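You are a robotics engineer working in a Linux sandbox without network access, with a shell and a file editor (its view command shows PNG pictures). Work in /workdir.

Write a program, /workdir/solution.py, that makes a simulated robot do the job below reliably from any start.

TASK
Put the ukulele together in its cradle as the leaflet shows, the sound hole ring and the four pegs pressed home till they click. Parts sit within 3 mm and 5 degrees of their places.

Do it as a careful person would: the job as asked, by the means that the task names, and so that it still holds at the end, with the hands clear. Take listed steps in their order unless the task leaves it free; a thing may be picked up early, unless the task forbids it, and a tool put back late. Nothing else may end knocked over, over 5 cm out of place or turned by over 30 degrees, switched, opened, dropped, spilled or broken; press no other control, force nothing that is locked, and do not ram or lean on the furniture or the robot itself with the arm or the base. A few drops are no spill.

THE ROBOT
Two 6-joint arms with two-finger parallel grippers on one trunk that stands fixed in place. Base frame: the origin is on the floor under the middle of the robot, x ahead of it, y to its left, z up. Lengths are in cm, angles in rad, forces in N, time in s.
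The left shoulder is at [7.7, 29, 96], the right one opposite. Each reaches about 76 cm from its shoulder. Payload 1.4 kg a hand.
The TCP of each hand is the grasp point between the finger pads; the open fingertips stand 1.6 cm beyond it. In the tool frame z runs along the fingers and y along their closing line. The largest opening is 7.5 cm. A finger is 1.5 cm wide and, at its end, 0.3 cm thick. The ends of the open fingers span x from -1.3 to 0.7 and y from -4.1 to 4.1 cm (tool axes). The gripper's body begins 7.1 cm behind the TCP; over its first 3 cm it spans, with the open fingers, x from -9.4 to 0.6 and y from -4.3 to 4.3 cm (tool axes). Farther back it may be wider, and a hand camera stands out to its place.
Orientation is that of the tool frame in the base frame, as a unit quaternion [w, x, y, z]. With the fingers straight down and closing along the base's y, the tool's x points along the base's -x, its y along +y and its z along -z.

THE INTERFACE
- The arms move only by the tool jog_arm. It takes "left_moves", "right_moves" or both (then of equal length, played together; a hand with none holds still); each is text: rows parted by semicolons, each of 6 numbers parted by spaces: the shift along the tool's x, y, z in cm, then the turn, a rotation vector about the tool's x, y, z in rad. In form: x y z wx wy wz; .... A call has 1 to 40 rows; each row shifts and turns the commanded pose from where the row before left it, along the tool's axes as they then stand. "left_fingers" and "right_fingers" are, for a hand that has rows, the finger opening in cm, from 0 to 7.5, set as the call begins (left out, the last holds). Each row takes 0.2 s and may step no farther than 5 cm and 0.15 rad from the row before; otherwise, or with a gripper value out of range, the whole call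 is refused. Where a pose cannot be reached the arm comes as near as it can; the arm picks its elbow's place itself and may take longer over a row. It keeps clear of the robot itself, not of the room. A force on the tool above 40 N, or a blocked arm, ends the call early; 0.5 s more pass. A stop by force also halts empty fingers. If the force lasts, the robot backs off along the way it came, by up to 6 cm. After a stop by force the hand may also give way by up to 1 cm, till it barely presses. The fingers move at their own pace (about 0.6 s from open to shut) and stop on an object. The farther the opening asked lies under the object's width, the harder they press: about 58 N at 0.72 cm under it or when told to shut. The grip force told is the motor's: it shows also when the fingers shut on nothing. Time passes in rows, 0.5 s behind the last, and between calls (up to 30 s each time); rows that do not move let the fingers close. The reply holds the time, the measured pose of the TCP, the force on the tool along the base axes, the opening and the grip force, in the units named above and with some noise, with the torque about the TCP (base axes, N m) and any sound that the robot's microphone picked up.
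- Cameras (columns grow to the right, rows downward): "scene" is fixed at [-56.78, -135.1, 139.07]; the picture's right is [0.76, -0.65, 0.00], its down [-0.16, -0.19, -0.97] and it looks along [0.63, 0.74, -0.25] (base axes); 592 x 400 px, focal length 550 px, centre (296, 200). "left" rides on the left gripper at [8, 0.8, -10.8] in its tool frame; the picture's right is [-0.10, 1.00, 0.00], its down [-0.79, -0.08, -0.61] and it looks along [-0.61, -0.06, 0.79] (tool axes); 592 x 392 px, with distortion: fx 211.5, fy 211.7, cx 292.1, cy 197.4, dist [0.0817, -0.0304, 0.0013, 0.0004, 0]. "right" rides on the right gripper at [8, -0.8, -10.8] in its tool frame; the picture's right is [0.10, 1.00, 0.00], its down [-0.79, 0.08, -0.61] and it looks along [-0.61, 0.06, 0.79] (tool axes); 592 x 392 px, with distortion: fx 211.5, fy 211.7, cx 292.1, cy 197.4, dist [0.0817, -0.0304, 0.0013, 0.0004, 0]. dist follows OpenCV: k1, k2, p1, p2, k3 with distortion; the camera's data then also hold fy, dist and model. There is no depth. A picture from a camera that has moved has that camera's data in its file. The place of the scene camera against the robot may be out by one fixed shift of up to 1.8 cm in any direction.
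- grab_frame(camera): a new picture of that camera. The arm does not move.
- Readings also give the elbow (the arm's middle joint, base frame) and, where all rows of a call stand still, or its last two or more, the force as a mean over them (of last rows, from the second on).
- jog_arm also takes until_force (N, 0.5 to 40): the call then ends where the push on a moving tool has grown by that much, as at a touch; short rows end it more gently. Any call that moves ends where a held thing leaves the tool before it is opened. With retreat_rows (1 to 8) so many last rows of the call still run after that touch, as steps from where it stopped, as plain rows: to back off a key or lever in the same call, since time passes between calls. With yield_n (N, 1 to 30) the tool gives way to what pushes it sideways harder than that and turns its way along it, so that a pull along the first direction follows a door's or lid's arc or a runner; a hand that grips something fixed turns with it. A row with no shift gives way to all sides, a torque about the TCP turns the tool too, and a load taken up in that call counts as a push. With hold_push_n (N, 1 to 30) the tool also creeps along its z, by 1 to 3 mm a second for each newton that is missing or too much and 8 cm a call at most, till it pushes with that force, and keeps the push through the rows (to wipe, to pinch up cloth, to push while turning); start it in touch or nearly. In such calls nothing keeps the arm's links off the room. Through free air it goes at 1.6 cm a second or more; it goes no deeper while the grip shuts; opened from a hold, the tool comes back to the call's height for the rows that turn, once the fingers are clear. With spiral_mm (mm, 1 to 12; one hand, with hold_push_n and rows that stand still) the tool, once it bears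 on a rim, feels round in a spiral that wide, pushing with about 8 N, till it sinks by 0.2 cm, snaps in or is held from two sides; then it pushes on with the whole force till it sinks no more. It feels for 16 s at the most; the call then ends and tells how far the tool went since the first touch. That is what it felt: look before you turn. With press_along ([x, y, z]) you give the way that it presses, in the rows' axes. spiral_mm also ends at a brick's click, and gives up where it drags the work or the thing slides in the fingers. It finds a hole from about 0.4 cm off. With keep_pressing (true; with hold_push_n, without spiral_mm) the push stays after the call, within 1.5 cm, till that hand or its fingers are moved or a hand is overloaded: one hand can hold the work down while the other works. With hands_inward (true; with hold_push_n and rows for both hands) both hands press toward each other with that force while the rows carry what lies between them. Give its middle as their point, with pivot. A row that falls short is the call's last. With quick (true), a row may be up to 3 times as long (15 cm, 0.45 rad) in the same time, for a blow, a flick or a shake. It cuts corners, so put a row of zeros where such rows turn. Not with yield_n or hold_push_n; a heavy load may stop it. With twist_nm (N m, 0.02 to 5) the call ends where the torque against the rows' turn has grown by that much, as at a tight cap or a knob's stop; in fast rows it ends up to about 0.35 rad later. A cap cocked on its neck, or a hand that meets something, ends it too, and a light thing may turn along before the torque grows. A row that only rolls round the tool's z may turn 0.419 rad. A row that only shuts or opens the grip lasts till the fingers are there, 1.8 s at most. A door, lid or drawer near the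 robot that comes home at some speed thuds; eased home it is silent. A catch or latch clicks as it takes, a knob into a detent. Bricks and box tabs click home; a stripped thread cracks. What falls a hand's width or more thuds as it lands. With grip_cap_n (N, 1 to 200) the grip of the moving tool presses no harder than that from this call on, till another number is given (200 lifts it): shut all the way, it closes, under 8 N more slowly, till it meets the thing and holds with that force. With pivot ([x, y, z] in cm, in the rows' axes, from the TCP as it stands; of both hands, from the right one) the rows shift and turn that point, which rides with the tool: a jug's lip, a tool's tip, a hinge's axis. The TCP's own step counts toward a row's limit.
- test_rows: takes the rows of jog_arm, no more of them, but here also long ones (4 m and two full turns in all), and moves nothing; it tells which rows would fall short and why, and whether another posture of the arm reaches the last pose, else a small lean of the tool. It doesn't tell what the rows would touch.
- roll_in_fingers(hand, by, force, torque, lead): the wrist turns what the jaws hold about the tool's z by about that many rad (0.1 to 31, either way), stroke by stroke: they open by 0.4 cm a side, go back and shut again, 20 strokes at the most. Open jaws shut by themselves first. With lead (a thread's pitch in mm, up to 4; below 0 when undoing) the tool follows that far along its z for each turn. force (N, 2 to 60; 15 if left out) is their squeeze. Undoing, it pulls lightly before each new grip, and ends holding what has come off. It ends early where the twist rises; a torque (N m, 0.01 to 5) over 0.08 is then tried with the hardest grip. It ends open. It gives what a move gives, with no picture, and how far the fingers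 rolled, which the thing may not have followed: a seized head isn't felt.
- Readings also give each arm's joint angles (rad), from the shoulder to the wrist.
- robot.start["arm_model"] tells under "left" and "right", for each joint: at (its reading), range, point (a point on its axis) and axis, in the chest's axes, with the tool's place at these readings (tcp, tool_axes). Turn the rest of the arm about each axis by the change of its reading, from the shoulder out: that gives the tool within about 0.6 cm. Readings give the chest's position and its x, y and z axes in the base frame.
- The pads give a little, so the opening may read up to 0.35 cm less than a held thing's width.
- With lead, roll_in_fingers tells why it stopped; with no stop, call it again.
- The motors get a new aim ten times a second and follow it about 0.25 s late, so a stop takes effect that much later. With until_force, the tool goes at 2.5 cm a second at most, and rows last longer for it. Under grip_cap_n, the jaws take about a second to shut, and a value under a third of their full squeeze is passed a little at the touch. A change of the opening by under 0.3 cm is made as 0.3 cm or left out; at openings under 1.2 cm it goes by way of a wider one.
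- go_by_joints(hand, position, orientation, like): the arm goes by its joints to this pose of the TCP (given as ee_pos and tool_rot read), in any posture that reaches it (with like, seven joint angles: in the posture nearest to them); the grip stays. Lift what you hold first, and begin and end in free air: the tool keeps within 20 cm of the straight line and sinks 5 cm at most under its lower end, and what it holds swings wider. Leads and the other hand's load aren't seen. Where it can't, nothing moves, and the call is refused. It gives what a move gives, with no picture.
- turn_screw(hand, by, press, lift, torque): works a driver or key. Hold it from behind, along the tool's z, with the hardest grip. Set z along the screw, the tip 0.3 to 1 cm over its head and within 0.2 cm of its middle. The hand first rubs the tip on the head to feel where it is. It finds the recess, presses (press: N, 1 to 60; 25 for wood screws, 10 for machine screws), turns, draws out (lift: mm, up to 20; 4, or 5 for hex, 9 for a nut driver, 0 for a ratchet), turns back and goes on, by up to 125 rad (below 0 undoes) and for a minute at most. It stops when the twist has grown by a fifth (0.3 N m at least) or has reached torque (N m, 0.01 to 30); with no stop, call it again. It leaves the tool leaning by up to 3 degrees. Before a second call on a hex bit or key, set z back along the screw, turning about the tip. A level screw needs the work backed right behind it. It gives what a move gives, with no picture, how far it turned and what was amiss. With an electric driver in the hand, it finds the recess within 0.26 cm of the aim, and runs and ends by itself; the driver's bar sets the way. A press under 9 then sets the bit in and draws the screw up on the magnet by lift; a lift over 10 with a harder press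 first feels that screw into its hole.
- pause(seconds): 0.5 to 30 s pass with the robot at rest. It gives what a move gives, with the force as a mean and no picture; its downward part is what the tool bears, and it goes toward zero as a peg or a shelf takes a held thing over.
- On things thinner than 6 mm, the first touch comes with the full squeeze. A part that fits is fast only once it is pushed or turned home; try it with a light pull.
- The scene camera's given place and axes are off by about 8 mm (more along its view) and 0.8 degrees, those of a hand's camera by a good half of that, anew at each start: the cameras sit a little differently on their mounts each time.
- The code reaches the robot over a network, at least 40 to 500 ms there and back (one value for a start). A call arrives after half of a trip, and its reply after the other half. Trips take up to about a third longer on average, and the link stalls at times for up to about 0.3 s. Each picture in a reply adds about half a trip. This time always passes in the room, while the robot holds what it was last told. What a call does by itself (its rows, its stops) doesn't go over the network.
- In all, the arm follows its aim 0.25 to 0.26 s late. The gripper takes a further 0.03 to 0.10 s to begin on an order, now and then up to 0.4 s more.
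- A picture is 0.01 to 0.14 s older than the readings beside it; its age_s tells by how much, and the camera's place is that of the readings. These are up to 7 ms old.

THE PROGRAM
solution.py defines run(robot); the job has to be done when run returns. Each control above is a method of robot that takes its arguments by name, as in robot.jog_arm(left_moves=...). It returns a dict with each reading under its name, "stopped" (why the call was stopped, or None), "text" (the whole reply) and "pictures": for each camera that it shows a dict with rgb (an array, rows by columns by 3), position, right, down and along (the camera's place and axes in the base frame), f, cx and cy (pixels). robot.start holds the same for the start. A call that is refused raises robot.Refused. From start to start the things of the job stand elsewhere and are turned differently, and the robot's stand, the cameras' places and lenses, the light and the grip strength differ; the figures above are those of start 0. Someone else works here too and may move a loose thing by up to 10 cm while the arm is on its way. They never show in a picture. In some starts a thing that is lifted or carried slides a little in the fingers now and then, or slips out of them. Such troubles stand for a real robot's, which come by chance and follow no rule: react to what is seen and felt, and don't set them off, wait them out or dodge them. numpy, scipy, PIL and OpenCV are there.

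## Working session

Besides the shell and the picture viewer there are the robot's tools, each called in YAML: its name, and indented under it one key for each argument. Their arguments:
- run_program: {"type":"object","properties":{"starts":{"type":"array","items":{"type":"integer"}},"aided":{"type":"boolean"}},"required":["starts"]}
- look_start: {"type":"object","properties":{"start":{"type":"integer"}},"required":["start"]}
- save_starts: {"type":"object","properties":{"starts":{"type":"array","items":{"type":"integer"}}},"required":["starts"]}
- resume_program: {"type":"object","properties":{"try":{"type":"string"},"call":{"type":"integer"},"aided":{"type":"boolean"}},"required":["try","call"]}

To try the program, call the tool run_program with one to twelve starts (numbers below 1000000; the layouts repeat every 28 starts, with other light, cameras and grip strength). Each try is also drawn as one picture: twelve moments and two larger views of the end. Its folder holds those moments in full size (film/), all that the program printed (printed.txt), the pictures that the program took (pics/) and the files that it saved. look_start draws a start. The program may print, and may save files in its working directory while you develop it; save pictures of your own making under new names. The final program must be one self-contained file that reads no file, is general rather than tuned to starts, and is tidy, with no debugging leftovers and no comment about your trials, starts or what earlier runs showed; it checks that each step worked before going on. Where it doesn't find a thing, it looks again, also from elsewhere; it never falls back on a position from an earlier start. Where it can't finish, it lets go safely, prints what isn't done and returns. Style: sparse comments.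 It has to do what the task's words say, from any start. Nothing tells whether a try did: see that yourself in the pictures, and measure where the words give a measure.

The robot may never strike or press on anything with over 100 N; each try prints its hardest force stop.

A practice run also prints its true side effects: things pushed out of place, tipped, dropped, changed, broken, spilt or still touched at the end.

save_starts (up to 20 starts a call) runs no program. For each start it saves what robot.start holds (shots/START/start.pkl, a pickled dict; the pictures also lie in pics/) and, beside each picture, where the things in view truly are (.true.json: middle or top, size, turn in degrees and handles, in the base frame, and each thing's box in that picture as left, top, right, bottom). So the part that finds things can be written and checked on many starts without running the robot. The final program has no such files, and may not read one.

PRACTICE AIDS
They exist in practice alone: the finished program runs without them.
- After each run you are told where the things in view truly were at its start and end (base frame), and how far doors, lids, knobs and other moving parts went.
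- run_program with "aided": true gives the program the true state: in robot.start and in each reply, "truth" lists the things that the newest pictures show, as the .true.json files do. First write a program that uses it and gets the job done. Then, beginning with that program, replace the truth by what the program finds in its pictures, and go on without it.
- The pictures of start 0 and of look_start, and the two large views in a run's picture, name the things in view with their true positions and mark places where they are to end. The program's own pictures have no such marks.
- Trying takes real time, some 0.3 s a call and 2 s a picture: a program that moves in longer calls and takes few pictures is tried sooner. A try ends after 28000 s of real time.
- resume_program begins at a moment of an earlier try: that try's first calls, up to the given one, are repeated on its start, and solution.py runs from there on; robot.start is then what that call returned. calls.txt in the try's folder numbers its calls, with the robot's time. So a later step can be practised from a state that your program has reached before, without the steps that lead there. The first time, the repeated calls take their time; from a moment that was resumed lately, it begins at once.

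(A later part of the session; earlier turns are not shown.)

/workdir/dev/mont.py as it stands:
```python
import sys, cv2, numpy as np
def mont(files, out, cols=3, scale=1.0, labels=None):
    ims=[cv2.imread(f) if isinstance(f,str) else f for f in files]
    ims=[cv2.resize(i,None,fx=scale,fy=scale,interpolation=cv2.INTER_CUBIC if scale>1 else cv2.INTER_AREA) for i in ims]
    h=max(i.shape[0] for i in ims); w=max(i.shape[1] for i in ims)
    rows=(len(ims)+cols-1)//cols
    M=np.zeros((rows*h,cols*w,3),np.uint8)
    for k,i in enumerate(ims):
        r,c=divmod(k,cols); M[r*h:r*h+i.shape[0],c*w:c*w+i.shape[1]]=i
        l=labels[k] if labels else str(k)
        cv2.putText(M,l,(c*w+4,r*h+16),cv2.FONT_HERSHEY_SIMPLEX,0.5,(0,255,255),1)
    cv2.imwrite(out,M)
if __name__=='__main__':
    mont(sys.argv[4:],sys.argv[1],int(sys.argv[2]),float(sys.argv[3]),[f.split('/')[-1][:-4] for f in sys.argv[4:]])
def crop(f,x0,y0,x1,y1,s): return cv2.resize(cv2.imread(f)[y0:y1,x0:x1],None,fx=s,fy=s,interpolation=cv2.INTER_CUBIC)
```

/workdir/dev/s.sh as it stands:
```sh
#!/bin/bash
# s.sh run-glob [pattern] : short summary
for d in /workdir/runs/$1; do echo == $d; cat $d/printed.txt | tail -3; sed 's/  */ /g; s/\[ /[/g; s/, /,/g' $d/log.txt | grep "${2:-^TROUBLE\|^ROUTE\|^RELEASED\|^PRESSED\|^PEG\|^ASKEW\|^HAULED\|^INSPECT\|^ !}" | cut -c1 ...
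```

```bash
cd /workdir/dev; ./s.sh '035_start1' '^TROUBLE\|^ROUTE\|^RELEASED\|^FOUND ring\|^PRESSED\|^ !\|^insert\|^CHECK\|^touch' 200 | sed 's/T\[[0-9.,-]*,78.[07]\] y-9[0-9].0 t0//g' | head -60
```

```text
== /workdir/runs/035_start1
Gave up: the right arm was stopped: out of reach
Gave up: the right arm was stopped: out of reach
Not fitted: nut, ring, bridge, saddle, peg, peg, peg, peg
FOUND ring True [-2.04 26.33 0.56]
CHECKPOINT 1 done 0 call 13 pics 5 t 113
CHECKPOINT 2 done 0 call 71 pics 9 t 239
CHECKPOINT 3 done 0 call 71 pics 9 t 239
ROUTE neck 0.62 left lean/tilt [-37.50 0.00] [0.00 -1.38 0.36] [-16.44 -32.09 2.26] True
insert neck 0 3.90 [0.00 0.00 0.00] [-0.11 0.02 -3.89 -0.09 0.02 -3.90] T[52.4,-13.5,82.7] y-91.0 t1 T[52.4,-13.5,82.7] y-91.0 t1 
insert neck 1 -0.31 [0.03 0.01 -0.00] [-0.12 -0.00 0.31 -0.11 -0.00 0.32] T[52.4,-13.5,78.6] y-91.0 t0 T[52.4,-13.5,78.6] y-91.0 t0 
RELEASED neck [0.11 -0.10 0.34] False   
CHECKPOINT 4 done 1 call 154 pics 18 t 372
ROUTE fretboard 0.46 right lean/tilt [-37.50 0.00] [0.00 -8.04 1.60] [-18.00 11.95 1.06] True
insert fretboard 0 -0.26 [-0.00 0.00 0.00] [-0.09 -0.32 0.14 -0.13 -0.32 0.38] T[52.7,-6.6,80.8] y-91.0 t1 T[52.5,-13.5,78.5] y-91.0 t0 
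RELEASED fretboard [0.29 -0.92 4.97] False T[52.7,-6.6,80.8] y-91.0 t0  
ROUTE fretboard 0.82 right lean/tilt [-15.00 0.00] [0.00 -10.28 1.64] [0.27 -19.23 4.96] True
insert fretboard 0 -0.28 [0.00 0.00 0.00] [-0.07 -0.04 0.28 -0.08 -0.04 0.28] T[52.7,-6.7,80.8] y-90.0 t1 T[52.8,-13.6,78.7] y-90.0 t1 
RELEASED fretboard [0.21 -0.20 0.97] False T[52.9,-6.7,80.8] y-90.0 t0  
CHECKPOINT 5 done 2 call 253 pics 30 t 547
ROUTE nut 2.62 left lean/tilt [0.00 0.00] [-0.09 0.00 2.15] [-3.47 20.52 1.28] [-19.00 -1.00 0.00]
ROUTE nut 0.02 right lean/tilt [-7.50 0.00] [-0.17 0.00 2.22] [-19.02 -0.84 0.26] True
insert nut 0 0.29 [0.00 0.00 -0.00] [0.10 0.01 -0.29 0.10 0.01 -0.29] T[52.4,-17.5,81.5] y-91.0 t3 T[52.8,-13.6,78.7] y-90.0 t1 
insert nut 1 -0.25 [-0.01 0.01 -0.00] [-0.01 0.14 0.26 -0.01 0.14 0.25] T[52.5,-17.6,81.0] y-91.0 t3 T[52.9,-13.6,78.3] y-90.0 t2 T[52.9,12.6,77.9] y-90.0 t0
RELEASED nut [0.18 0.18 5.51] False T[52.8,-17.5,80.8] y-90.0 t0  
ROUTE nut 1.32 right lean/tilt [7.50 0.00] [0.00 0.01 2.07] [0.45 -30.12 6.06] True
insert nut 0 -0.45 [0.00 0.00 -0.00] [0.05 0.03 0.44 0.05 0.02 0.46] T[52.3,-17.3,81.1] y-88.0 t21 T[52.6,-13.8,78.6] y-90.0 t0 
RELEASED nut [0.81 -0.60 8.33] False T[52.3,-17.8,80.7] y-90.0 t66  
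TROUBLE fill the nut cannot be taken
ROUTE nut 0.67 right lean/tilt [-45.00 0.00] [-0.64 0.00 2.13] [-0.46 -30.66 7.33] True
TROUBLE fill the nut is not where it was
ROUTE nut 0.67 right lean/tilt [-45.00 0.00] [-0.64 0.00 2.13] [-20.56 -11.25 0.56] True
TROUBLE fill the nut lies otherwise than planned
ROUTE nut 0.67 right lean/tilt [-45.00 0.00] [-0.64 0.00 2.13] [-20.70 -10.34 0.48] True
TROUBLE fill the nut lies otherwise than planned
ROUTE nut 0.67 right lean/tilt [-45.00 0.00] [-0.64 0.00 2.13] [-21.29 -10.53 0.50] True
TROUBLE fill the nut was missed
ROUTE nut 1.02 right lean/tilt [-7.50 0.00] [0.00 -0.21 2.07] [-21.32 -10.80 0.48] True
 ! heard: thud
TROUBLE fill the nut is not where it was
ROUTE nut 3.27 right lean/tilt [-45.00 0.00] [0.00 -0.65 1.98] [-22.66 3.84 -0.36] True
 ! right hand out of reach,approached as far as the arm can: row 31 (row 31: the arm would meet the robot's body; short by 1.7 cm and 0.017 rad)
TROUBLE fill the right arm was stopped: out of reach
ROUTE nut 3.27 right lean/tilt [-45.00 0.00] [0.00 -0.65 1.98] [-22.66 3.84 -0.36] True
 ! right hand out of reach,approached as far as the arm can: row 1 (row 1: the arm would meet the robot's body; short by 1.1 cm and 0.017 rad)
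TROUBLE fill the right arm was stopped: out of reach
ROUTE nut 3.27 right lean/tilt [-45.00 0.00] [0.00 -0.65 1.98] [-22.66 3.84 -0.36] True
 ! right hand out of reach,approached as far as the arm can: row 1 (row 1: the arm would meet the robot's body; short by 1.1 cm and 0.017 rad)
TROUBLE fill the right arm was stopped: out of reach
ROUTE nut 3.27 right lean/tilt [-45.00 0.00] [0.00 -0.65 1.98] [-22.66 3.84 -0.36] True
 ! right hand out of reach,approached as far as the arm can: row 1 (row 1: the arm would meet the robot's body; short by 1.1 cm and 0.017 rad)
TROUBLE fill the right arm was stopped: out of reach
 ! stopped in row 2 (right hand): the force on the tool passed its limit at 40 N (the readings are from after the stop); the commanded pose is now the measured one
 ! right hand out of reach,approached as far as the arm can: row 3 (row 3: the arm would meet the robot's body; short by 1.7 cm and 0.052 rad)
TROUBLE finish the right arm was stopped: out of reach
 ! right hand out of reach,approached as far as the arm can: row 1 (row 1: the arm would meet the robot's body; short by 0.6 cm and 0.017 rad)
TROUBLE finish the right arm was stopped: out of reach
 ! right hand out of reach,approached as far as the arm can: row 1 (row 1: the arm would meet the robot's body; short by 0.3 cm and 0.017 rad)
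TROUBLE finish the right arm was stopped: out of reach
 ! right hand out of reach,approached as far as the arm can: row 1 (row 1: the arm would meet the robot's body; short by 0.4 cm and 0.017 rad)
```

```bash
cd /workdir/dev; ./s.sh '035_start12' '^TROUBLE\|^ROUTE\|^RELEASED\|^PRESSED\|^ !\|^insert\|^CHECK\|^touch' 200 | sed 's/T\[[0-9.,-]*,78.[07]\] y-9[0-9].0 t0//g' | head -36
```

```text
== /workdir/runs/035_start12
Gave up: the right arm was stopped: out of reach
Gave up: the right arm was stopped: out of reach
Not fitted: nut, ring, bridge, saddle, peg, peg, peg, peg
CHECKPOINT 1 done 0 call 13 pics 5 t 92
CHECKPOINT 2 done 0 call 76 pics 9 t 246
ROUTE bridge 2.70 right lean/tilt [-15.00 0.00] [-0.31 0.00 1.78] [-5.38 -20.03 0.52] [-12.99 -9.99 0.00]
CHECKPOINT 3 done 0 call 116 pics 14 t 295
ROUTE neck 1.30 right lean/tilt [7.50 0.00] [0.00 -2.69 0.37] [-16.40 -32.29 2.33] True
insert neck 0 -0.28 [-0.00 0.00 0.00] [0.02 0.22 0.31 0.01 0.22 0.25] T[51.9,-24.0,78.6] y-92.0 t0 T[51.9,-24.0,78.6] y-92.0 t0 
RELEASED neck [0.09 -0.07 2.11] False   
CHECKPOINT 4 done 1 call 178 pics 21 t 437
ROUTE fretboard 0.07 right lean/tilt [-15.00 0.00] [0.00 -7.78 1.64] [-18.06 11.98 1.11] True
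insert fretboard 0 0.32 [-0.00 0.00 0.00] [-0.14 -0.00 -0.33 -0.13 -0.00 -0.32] T[52.3,-17.2,81.3] y-93.0 t1  
insert fretboard 1 0.25 [-0.01 0.01 0.00] [-0.10 -0.04 -0.26 -0.10 -0.04 -0.24] T[52.3,-17.2,81.3] y-93.0 t0  
RELEASED fretboard [0.09 -0.07 5.31] False T[52.2,-17.0,80.8] y-92.0 t0  
ROUTE fretboard 0.25 right lean/tilt [15.00 0.00] [0.00 -7.60 1.64] [-0.10 -19.33 5.77] True
insert fretboard 0 -0.16 [-0.00 0.00 0.00] [-0.07 -0.08 0.14 -0.08 -0.08 0.19] T[52.2,-17.1,80.8] y-93.0 t0  
RELEASED fretboard [0.02 -0.04 0.31] False T[52.2,-17.1,80.8] y-93.0 t0  
CHECKPOINT 5 done 2 call 283 pics 33 t 589
ROUTE nut 2.59 left lean/tilt [0.00 0.00] [-0.09 0.00 2.15] [-3.52 20.49 1.31] [-17.00 8.00 0.00]
ROUTE nut 0.04 right lean/tilt [-7.50 0.00] [-0.17 0.00 2.22] [-17.37 8.18 0.30] True
insert nut 0 -0.20 [-0.00 0.00 0.00] [-0.03 -0.01 0.21 -0.03 -0.01 0.19] T[51.5,-27.8,80.9] y-93.0 t2 T[51.9,-23.9,78.7] y-92.0 t1 
RELEASED nut [0.24 -0.06 2.00] False T[51.5,-27.8,80.8] y-93.0 t0  
ROUTE nut 1.17 right lean/tilt [-7.50 0.00] [0.00 0.21 2.07] [-0.39 -30.26 5.82] True
insert nut 0 -0.38 [0.00 0.00 -0.00] [-0.08 -0.05 0.37 -0.08 -0.05 0.39] T[52.0,-28.0,81.2] y88.0 t31  
RELEASED nut [0.41 -0.68 14.52] False T[52.1,-27.0,80.7] y101.0 t89 T[51.7,-24.0,78.7] y-93.0 t1 
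ROUTE nut 3.56 right lean/tilt [-7.50 0.00] [0.00 -0.21 2.07] [-0.08 -30.18 5.88] True
TROUBLE fill the nut was missed
ROUTE nut 0.07 right lean/tilt [-15.00 0.00] [0.27 0.00 2.25] [0.18 -30.29 6.15] True
TROUBLE fill the fingers met something beside the nut
ROUTE nut 3.42 right lean/tilt [30.00 0.00] [0.00 0.11 2.10] [0.11 -30.31 5.26] True
TROUBLE fill the nut lies otherwise than planned
ROUTE nut 2.83 right lean/tilt [-7.50 0.00] [0.00 0.21 2.07] [-0.36 -30.29 6.01] True
TROUBLE fill the nut was missed
ROUTE nut 3.79 right lean/tilt [30.00 0.00] [0.00 -0.11 2.10] [0.30 -30.02 6.17] True
```

```bash
cd /workdir/dev; for s in 1 12; do sed 's/  */ /g; s/\[ /[/g; s/, /,/g' ../runs/035_start$s/log.txt | sed -n '/^ROUTE fretboard/,$p' | grep -v "^travel\|^ adv" | cut -c1-150 | grep -B7 "^RELEASED" | head -17; echo; done
```

```text
look right 0.74 166 [-0.12 0.03 0.16 0.09 0.17 0.01] body 0.81 48 neck 0.00 0 fretboard 0.77 725
 held [0.02 0.01 0.01 0.06 -0.08 -0.08] [0.07 -19.13 6.82] [0.05 0.17] T[52.6,-6.6,81.8] y-91.0 t0 T[52.5,-13.5,78.7] y-91.0 t0 T[52.9,12.7,78.0] y-91
 snap 21
insert fretboard 0 -0.26 [-0.00 0.00 0.00] [-0.09 -0.32 0.14 -0.13 -0.32 0.38] T[52.7,-6.6,80.8] y-91.0 t1 T[52.5,-13.5,78.5] y-91.0 t0 T[52.9,12.7,78
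look right 0.60 813 [-0.03 -0.01 0.05 -0.08 -0.05 0.20] body 0.86 100 neck 0.00 0 fretboard 0.52 567
 refit fretboard 0.62 0.64 0.07
 snap 22
RELEASED fretboard [0.29 -0.92 4.97] False T[52.7,-6.6,80.8] y-91.0 t0 T[52.6,-13.5,78.7] y-91.0 t0 T[52.9,12.7,78.0] y-90.0 t0
--
 held [0.02 -0.00 0.03 0.22 -0.10 -0.09] [0.37 -19.43 6.77] [-0.95 0.52] T[52.8,-6.8,81.8] y-90.0 t1 T[52.8,-13.7,79.7] y-90.0 t1 T[52.8,12.5,78.0] y-
 refit neck 0.85 1.20 0.03
 snap 27
insert fretboard 0 -0.28 [0.00 0.00 0.00] [-0.07 -0.04 0.28 -0.08 -0.04 0.28] T[52.7,-6.7,80.8] y-90.0 t1 T[52.8,-13.6,78.7] y-90.0 t1 T[52.8,12.5,78.
look right 0.79 799 [0.14 0.05 0.05 0.10 0.19 -0.09] body 0.73 79 neck 0.62 58 fretboard 0.84 519
 refit neck 0.62 0.00 0.00
 snap 28
RELEASED fretboard [0.21 -0.20 0.97] False T[52.9,-6.7,80.8] y-90.0 t0 T[52.8,-13.6,78.7] y-90.0 t0 T[52.9,12.6,78.0] y-90.0 t0

 held [0.02 0.02 -0.01 0.12 -0.09 -0.12] [-0.11 -19.42 6.79] [-0.06 0.13] T[52.2,-17.2,81.9] y-93.0 t0 T[51.9,-23.9,78.7] y-92.0 t0 T[53.0,2.2,78.0] y
 snap 24
insert fretboard 0 0.32 [-0.00 0.00 0.00] [-0.14 -0.00 -0.33 -0.13 -0.00 -0.32] T[52.3,-17.2,81.3] y-93.0 t1 T[51.9,-23.9,78.7] y-93.0 t0 T[53.0,2.2,7
insert fretboard 1 0.25 [-0.01 0.01 0.00] [-0.10 -0.04 -0.26 -0.10 -0.04 -0.24] T[52.3,-17.2,81.3] y-93.0 t0 T[51.9,-23.9,78.7] y-92.0 t0 T[53.0,2.2,7
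look right 0.83 901 [0.09 0.08 0.09 -0.18 0.01 0.05] body 0.85 83 neck 0.54 62 fretboard 0.86 539 bridge 0.98 86
 refit neck 0.69 0.00 0.00
 snap 25
RELEASED fretboard [0.09 -0.07 5.31] False T[52.2,-17.0,80.8] y-92.0 t0 T[51.9,-23.9,78.7] y-92.0 t0 T[53.0,2.2,78.0] y-92.0 t0
--
 snap 29
look right 0.77 332 [-0.04 0.02 0.03 0.03 0.12 -0.05] body 0.54 32 neck 0.00 0 fretboard 0.89 680 bridge 0.91 106
 held [-0.00 0.00 -0.01 -0.03 -0.00 0.01] [-0.08 -19.55 6.61] [0.02 0.16] T[52.2,-17.3,81.6] y-93.0 t0 T[51.9,-23.9,78.7] y-93.0 t0 T[53.0,2.2,78.0] y
 snap 30
insert fretboard 0 -0.16 [-0.00 0.00 0.00] [-0.07 -0.08 0.14 -0.08 -0.08 0.19] T[52.2,-17.1,80.8] y-93.0 t0 T[51.9,-23.9,78.7] y-93.0 t0 T[53.0,2.2,78
look right 0.83 1036 [0.01 -0.04 0.05 0.03 -0.11 0.14] body 0.60 60 neck 0.91 62 fretboard 0.86 587 bridge 0.90 120
 snap 31
RELEASED fretboard [0.02 -0.04 0.31] False T[52.2,-17.1,80.8] y-93.0 t0 T[51.9,-23.9,78.7] y-93.0 t0 T[53.0,2.2,78.0] y-92.0 t0
```

```bash
cd /workdir/dev; python mont.py /tmp/m.png 2 .62 ../runs/035_start1/o021.jpg ../runs/035_start1/o022.jpg ../runs/035_start12/o025.jpg ../runs/035_start12/o031.jpg; cat viz.py
```

```text
import numpy as np, cv2
def overlay(S,view,things,scale=3,box=None,flip=True,spacing=2.):
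    line=view.outline(things,spacing); im=cv2.resize(view.rgb.astype(np.uint8),None,fx=scale,fy=scale,interpolation=cv2.INTER_CUBIC)[:,:,::-1].copy()
    if len(line['u']):
        place,st=view.matches(line,3); ok=((abs(place)<1.2)&(st>.12)).any(1)
        for p,o in zip((view.pixels(line['u'])+.5)*scale-.5,ok): cv2.circle(im,(int(p[0]*16),int(p[1]*16)),14,(0,255,0) if o else (255,0,255),-1,cv2.LINE_AA,4)
    if flip: im=im[::-1,::-1]
    if box: im=im[int(box[1]*scale):int(box[3]*scale),int(box[0]*scale):int(box[2]*scale)]
    return im.copy()
```

View /tmp/m.png

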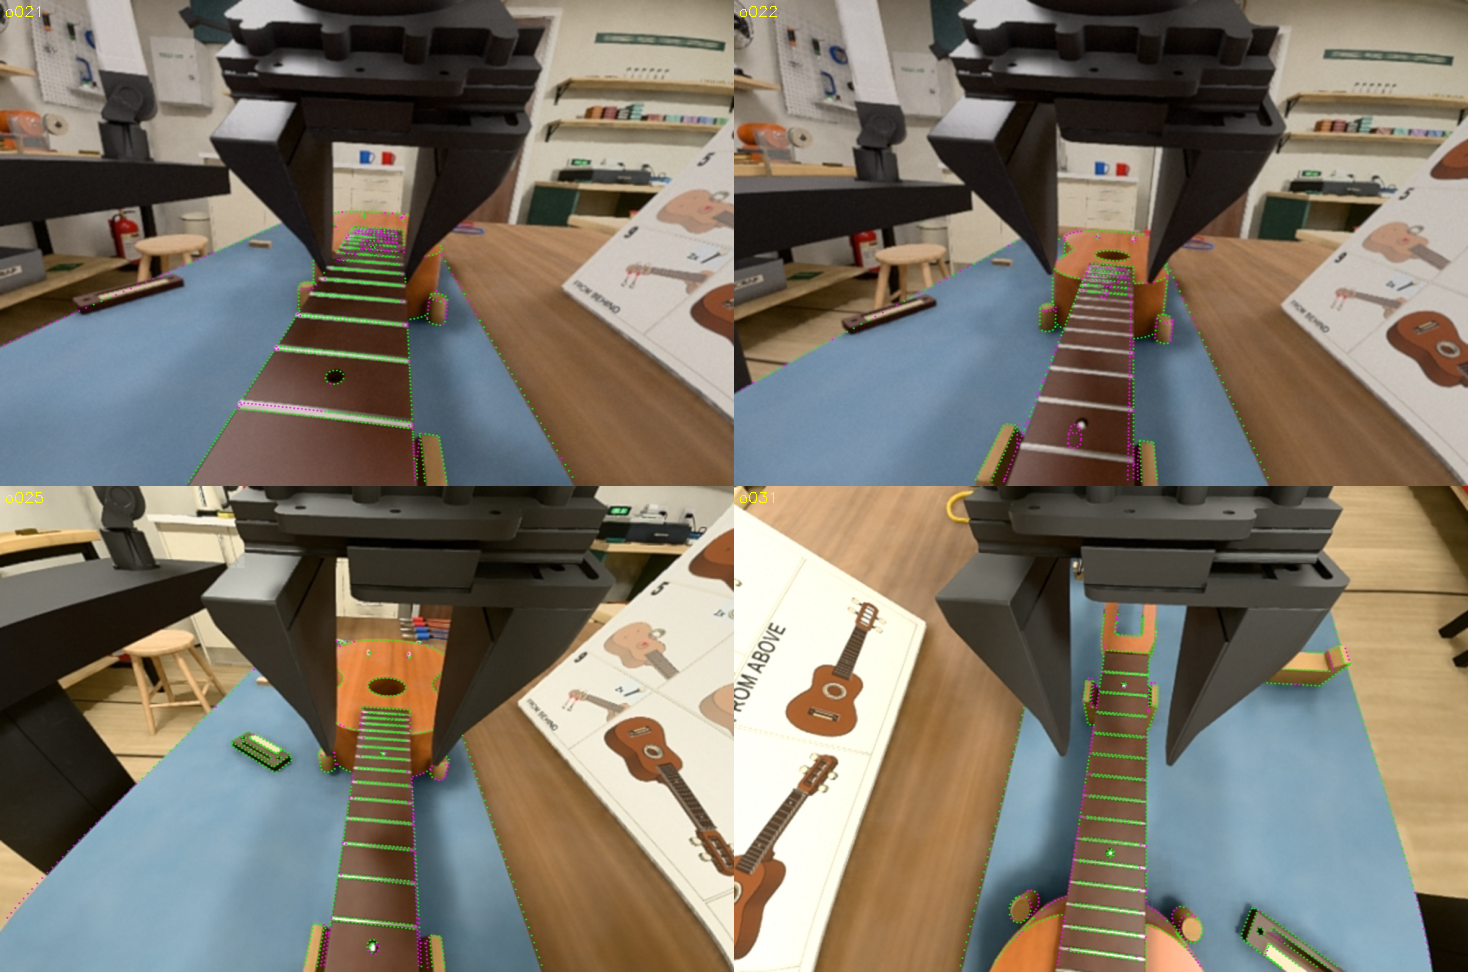

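```bash
cd /workdir/dev; for s in 14 13; do ./s.sh "035_start$s" '^TROUBLE\|^ROUTE\|^RELEASED\|^PRESSED\|^ !\|^insert\|^CHECK\|^touch\|^HAULED' 200 | sed 's/T\[[0-9.,-]*,78.[07]\] y-[89][0-9].0 t0//g' | sed -n '5,27p'; done
```

```text
CHECKPOINT 1 done 0 call 17 pics 7 t 138
ROUTE bridge 4.71 left lean/tilt [-7.50 0.00] [0.00 -0.21 1.75] [-23.93 -5.51 -0.44] [-18.98 -7.00 0.00]
HAULED [14.55 1.38] 3.19 [-52.18 -20.26 -75.31]  T[35.5,-14.0,77.2] y-93.0 t0 
HAULED [14.55 1.38] 3.19 [-50.32 -19.64 -75.03]  T[35.5,-14.0,77.2] y-93.0 t0 
CHECKPOINT 2 done 0 call 132 pics 16 t 373
CHECKPOINT 3 done 0 call 132 pics 16 t 373
ROUTE neck 0.17 left lean/tilt [-22.50 0.00] [0.00 -1.51 0.42] [-16.45 -32.23 2.34] True
insert neck 0 4.41 [0.00 0.00 0.00] [-0.15 -0.01 -4.30 -0.15 0.01 -4.52] T[52.3,-8.9,80.9] y-93.0 t9 T[52.3,-8.9,80.9] y-93.0 t9 
insert neck 1 -0.31 [0.01 -0.00 0.00] [0.08 0.23 0.31 0.08 0.23 0.32]   
RELEASED neck [0.16 0.02 0.22] False T[52.1,-8.8,78.7] y-93.0 t1 T[52.1,-8.8,78.7] y-93.0 t1 
CHECKPOINT 4 done 1 call 211 pics 25 t 505
ROUTE fretboard 0.92 right lean/tilt [-45.00 0.00] [0.00 -10.65 1.52] [-18.12 11.99 1.08] True
insert fretboard 0 -0.01 [-0.00 0.00 0.00] [0.02 -0.12 -0.01 0.01 -0.12 0.03] T[52.6,-1.9,80.8] y-93.0 t0 T[52.2,-8.8,78.7] y-93.0 t1 
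RELEASED fretboard [0.63 -0.16 0.70] False T[52.6,-1.9,80.8] y-93.0 t0  
ROUTE fretboard 0.40 right lean/tilt [-22.50 0.00] [0.00 -7.87 1.66] [0.08 -19.13 5.86] True
insert fretboard 0 0.08 [-0.00 0.00 0.00] [-0.02 0.10 -0.10 0.01 0.10 -0.06] T[52.5,-2.3,81.2] y-93.0 t3 T[52.1,-9.0,78.7] y-93.0 t3 
RELEASED fretboard [0.17 0.39 1.59] False T[52.4,-2.3,81.2] y-93.0 t3 T[52.1,-9.0,78.7] y-93.0 t3 
touch right 0.26 [0.35 0.20 -0.91]
PRESSED fretboard [0.09 0.05 0.43] False T[52.5,-2.1,80.8] y-93.0 t0  
CHECKPOINT 5 done 2 call 318 pics 39 t 697
ROUTE nut 0.70 left lean/tilt [-45.00 0.00] [-0.64 0.00 2.13] [-3.50 20.55 1.29] True
insert nut 0 -0.27 [0.00 0.00 0.00] [-0.90 0.69 0.36 -0.90 0.66 0.19] T[52.4,-13.6,80.7] y-93.0 t3 T[52.3,-9.0,78.4] y-93.0 t1 
RELEASED nut [1.18 0.19 2.15] False T[52.6,-13.6,81.1] y-93.0 t0  
CHECKPOINT 2 done 0 call 19 pics 7 t 142
CHECKPOINT 3 done 0 call 19 pics 7 t 142
ROUTE neck 0.07 left lean/tilt [-15.00 0.00] [0.00 -1.57 0.40] [-7.51 -30.16 1.42] True
insert neck 0 -0.34 [-0.00 0.00 0.00] [-0.01 0.27 0.33 0.00 0.27 0.34] T[48.1,-3.3,78.6] y-90.0 t0 T[48.1,-3.3,78.6] y-90.0 t0 
RELEASED neck [0.24 -0.11 0.55] False   
CHECKPOINT 4 done 1 call 74 pics 14 t 259
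ROUTE fretboard 0.23 left lean/tilt [-15.00 0.00] [0.00 -7.22 1.64] [-17.91 11.95 1.06] True
insert fretboard 0 -0.12 [-0.00 0.00 0.00] [-0.08 0.18 0.18 -0.12 0.18 0.07] T[48.2,3.4,80.7] y-89.0 t1 T[48.3,-3.4,78.4] y-89.0 t1 
RELEASED fretboard [0.12 -0.07 0.47] False T[48.2,3.4,80.8] y-89.0 t0  
CHECKPOINT 5 done 2 call 116 pics 20 t 330
ROUTE nut 0.41 left lean/tilt [-30.00 0.00] [-0.42 0.00 2.25] [-3.48 20.50 1.26] True
insert nut 0 0.05 [-0.00 0.00 0.00] [-0.22 0.27 0.00 -0.22 0.30 -0.08] T[48.1,-7.7,81.0] y-87.0 t2  
RELEASED nut [0.59 0.22 1.33] False T[48.2,-7.7,81.1] y-87.0 t0  
ROUTE nut 0.07 right lean/tilt [-15.00 0.00] [-0.27 0.00 2.25] [0.35 -30.66 6.11] True
TROUBLE fill the nut lies otherwise than planned
ROUTE nut 0.09 right lean/tilt [-15.00 0.00] [-0.27 0.00 2.25] [-0.30 -30.43 6.97] True
TROUBLE fill the nut lies otherwise than planned
ROUTE nut 0.22 right lean/tilt [-22.50 0.00] [-0.36 0.00 2.27] [-0.13 -30.52 7.17] True
TROUBLE fill the nut was missed
ROUTE nut 0.91 right lean/tilt [-52.50 0.00] [-0.76 0.00 2.04] [-0.10 -30.62 6.60] True
TROUBLE fill the nut was missed
ROUTE nut 2.53 right lean/tilt [-45.00 0.00] [0.00 -0.65 1.98] [0.64 -31.26 5.42] True
TROUBLE fill the nut is not where it was
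```

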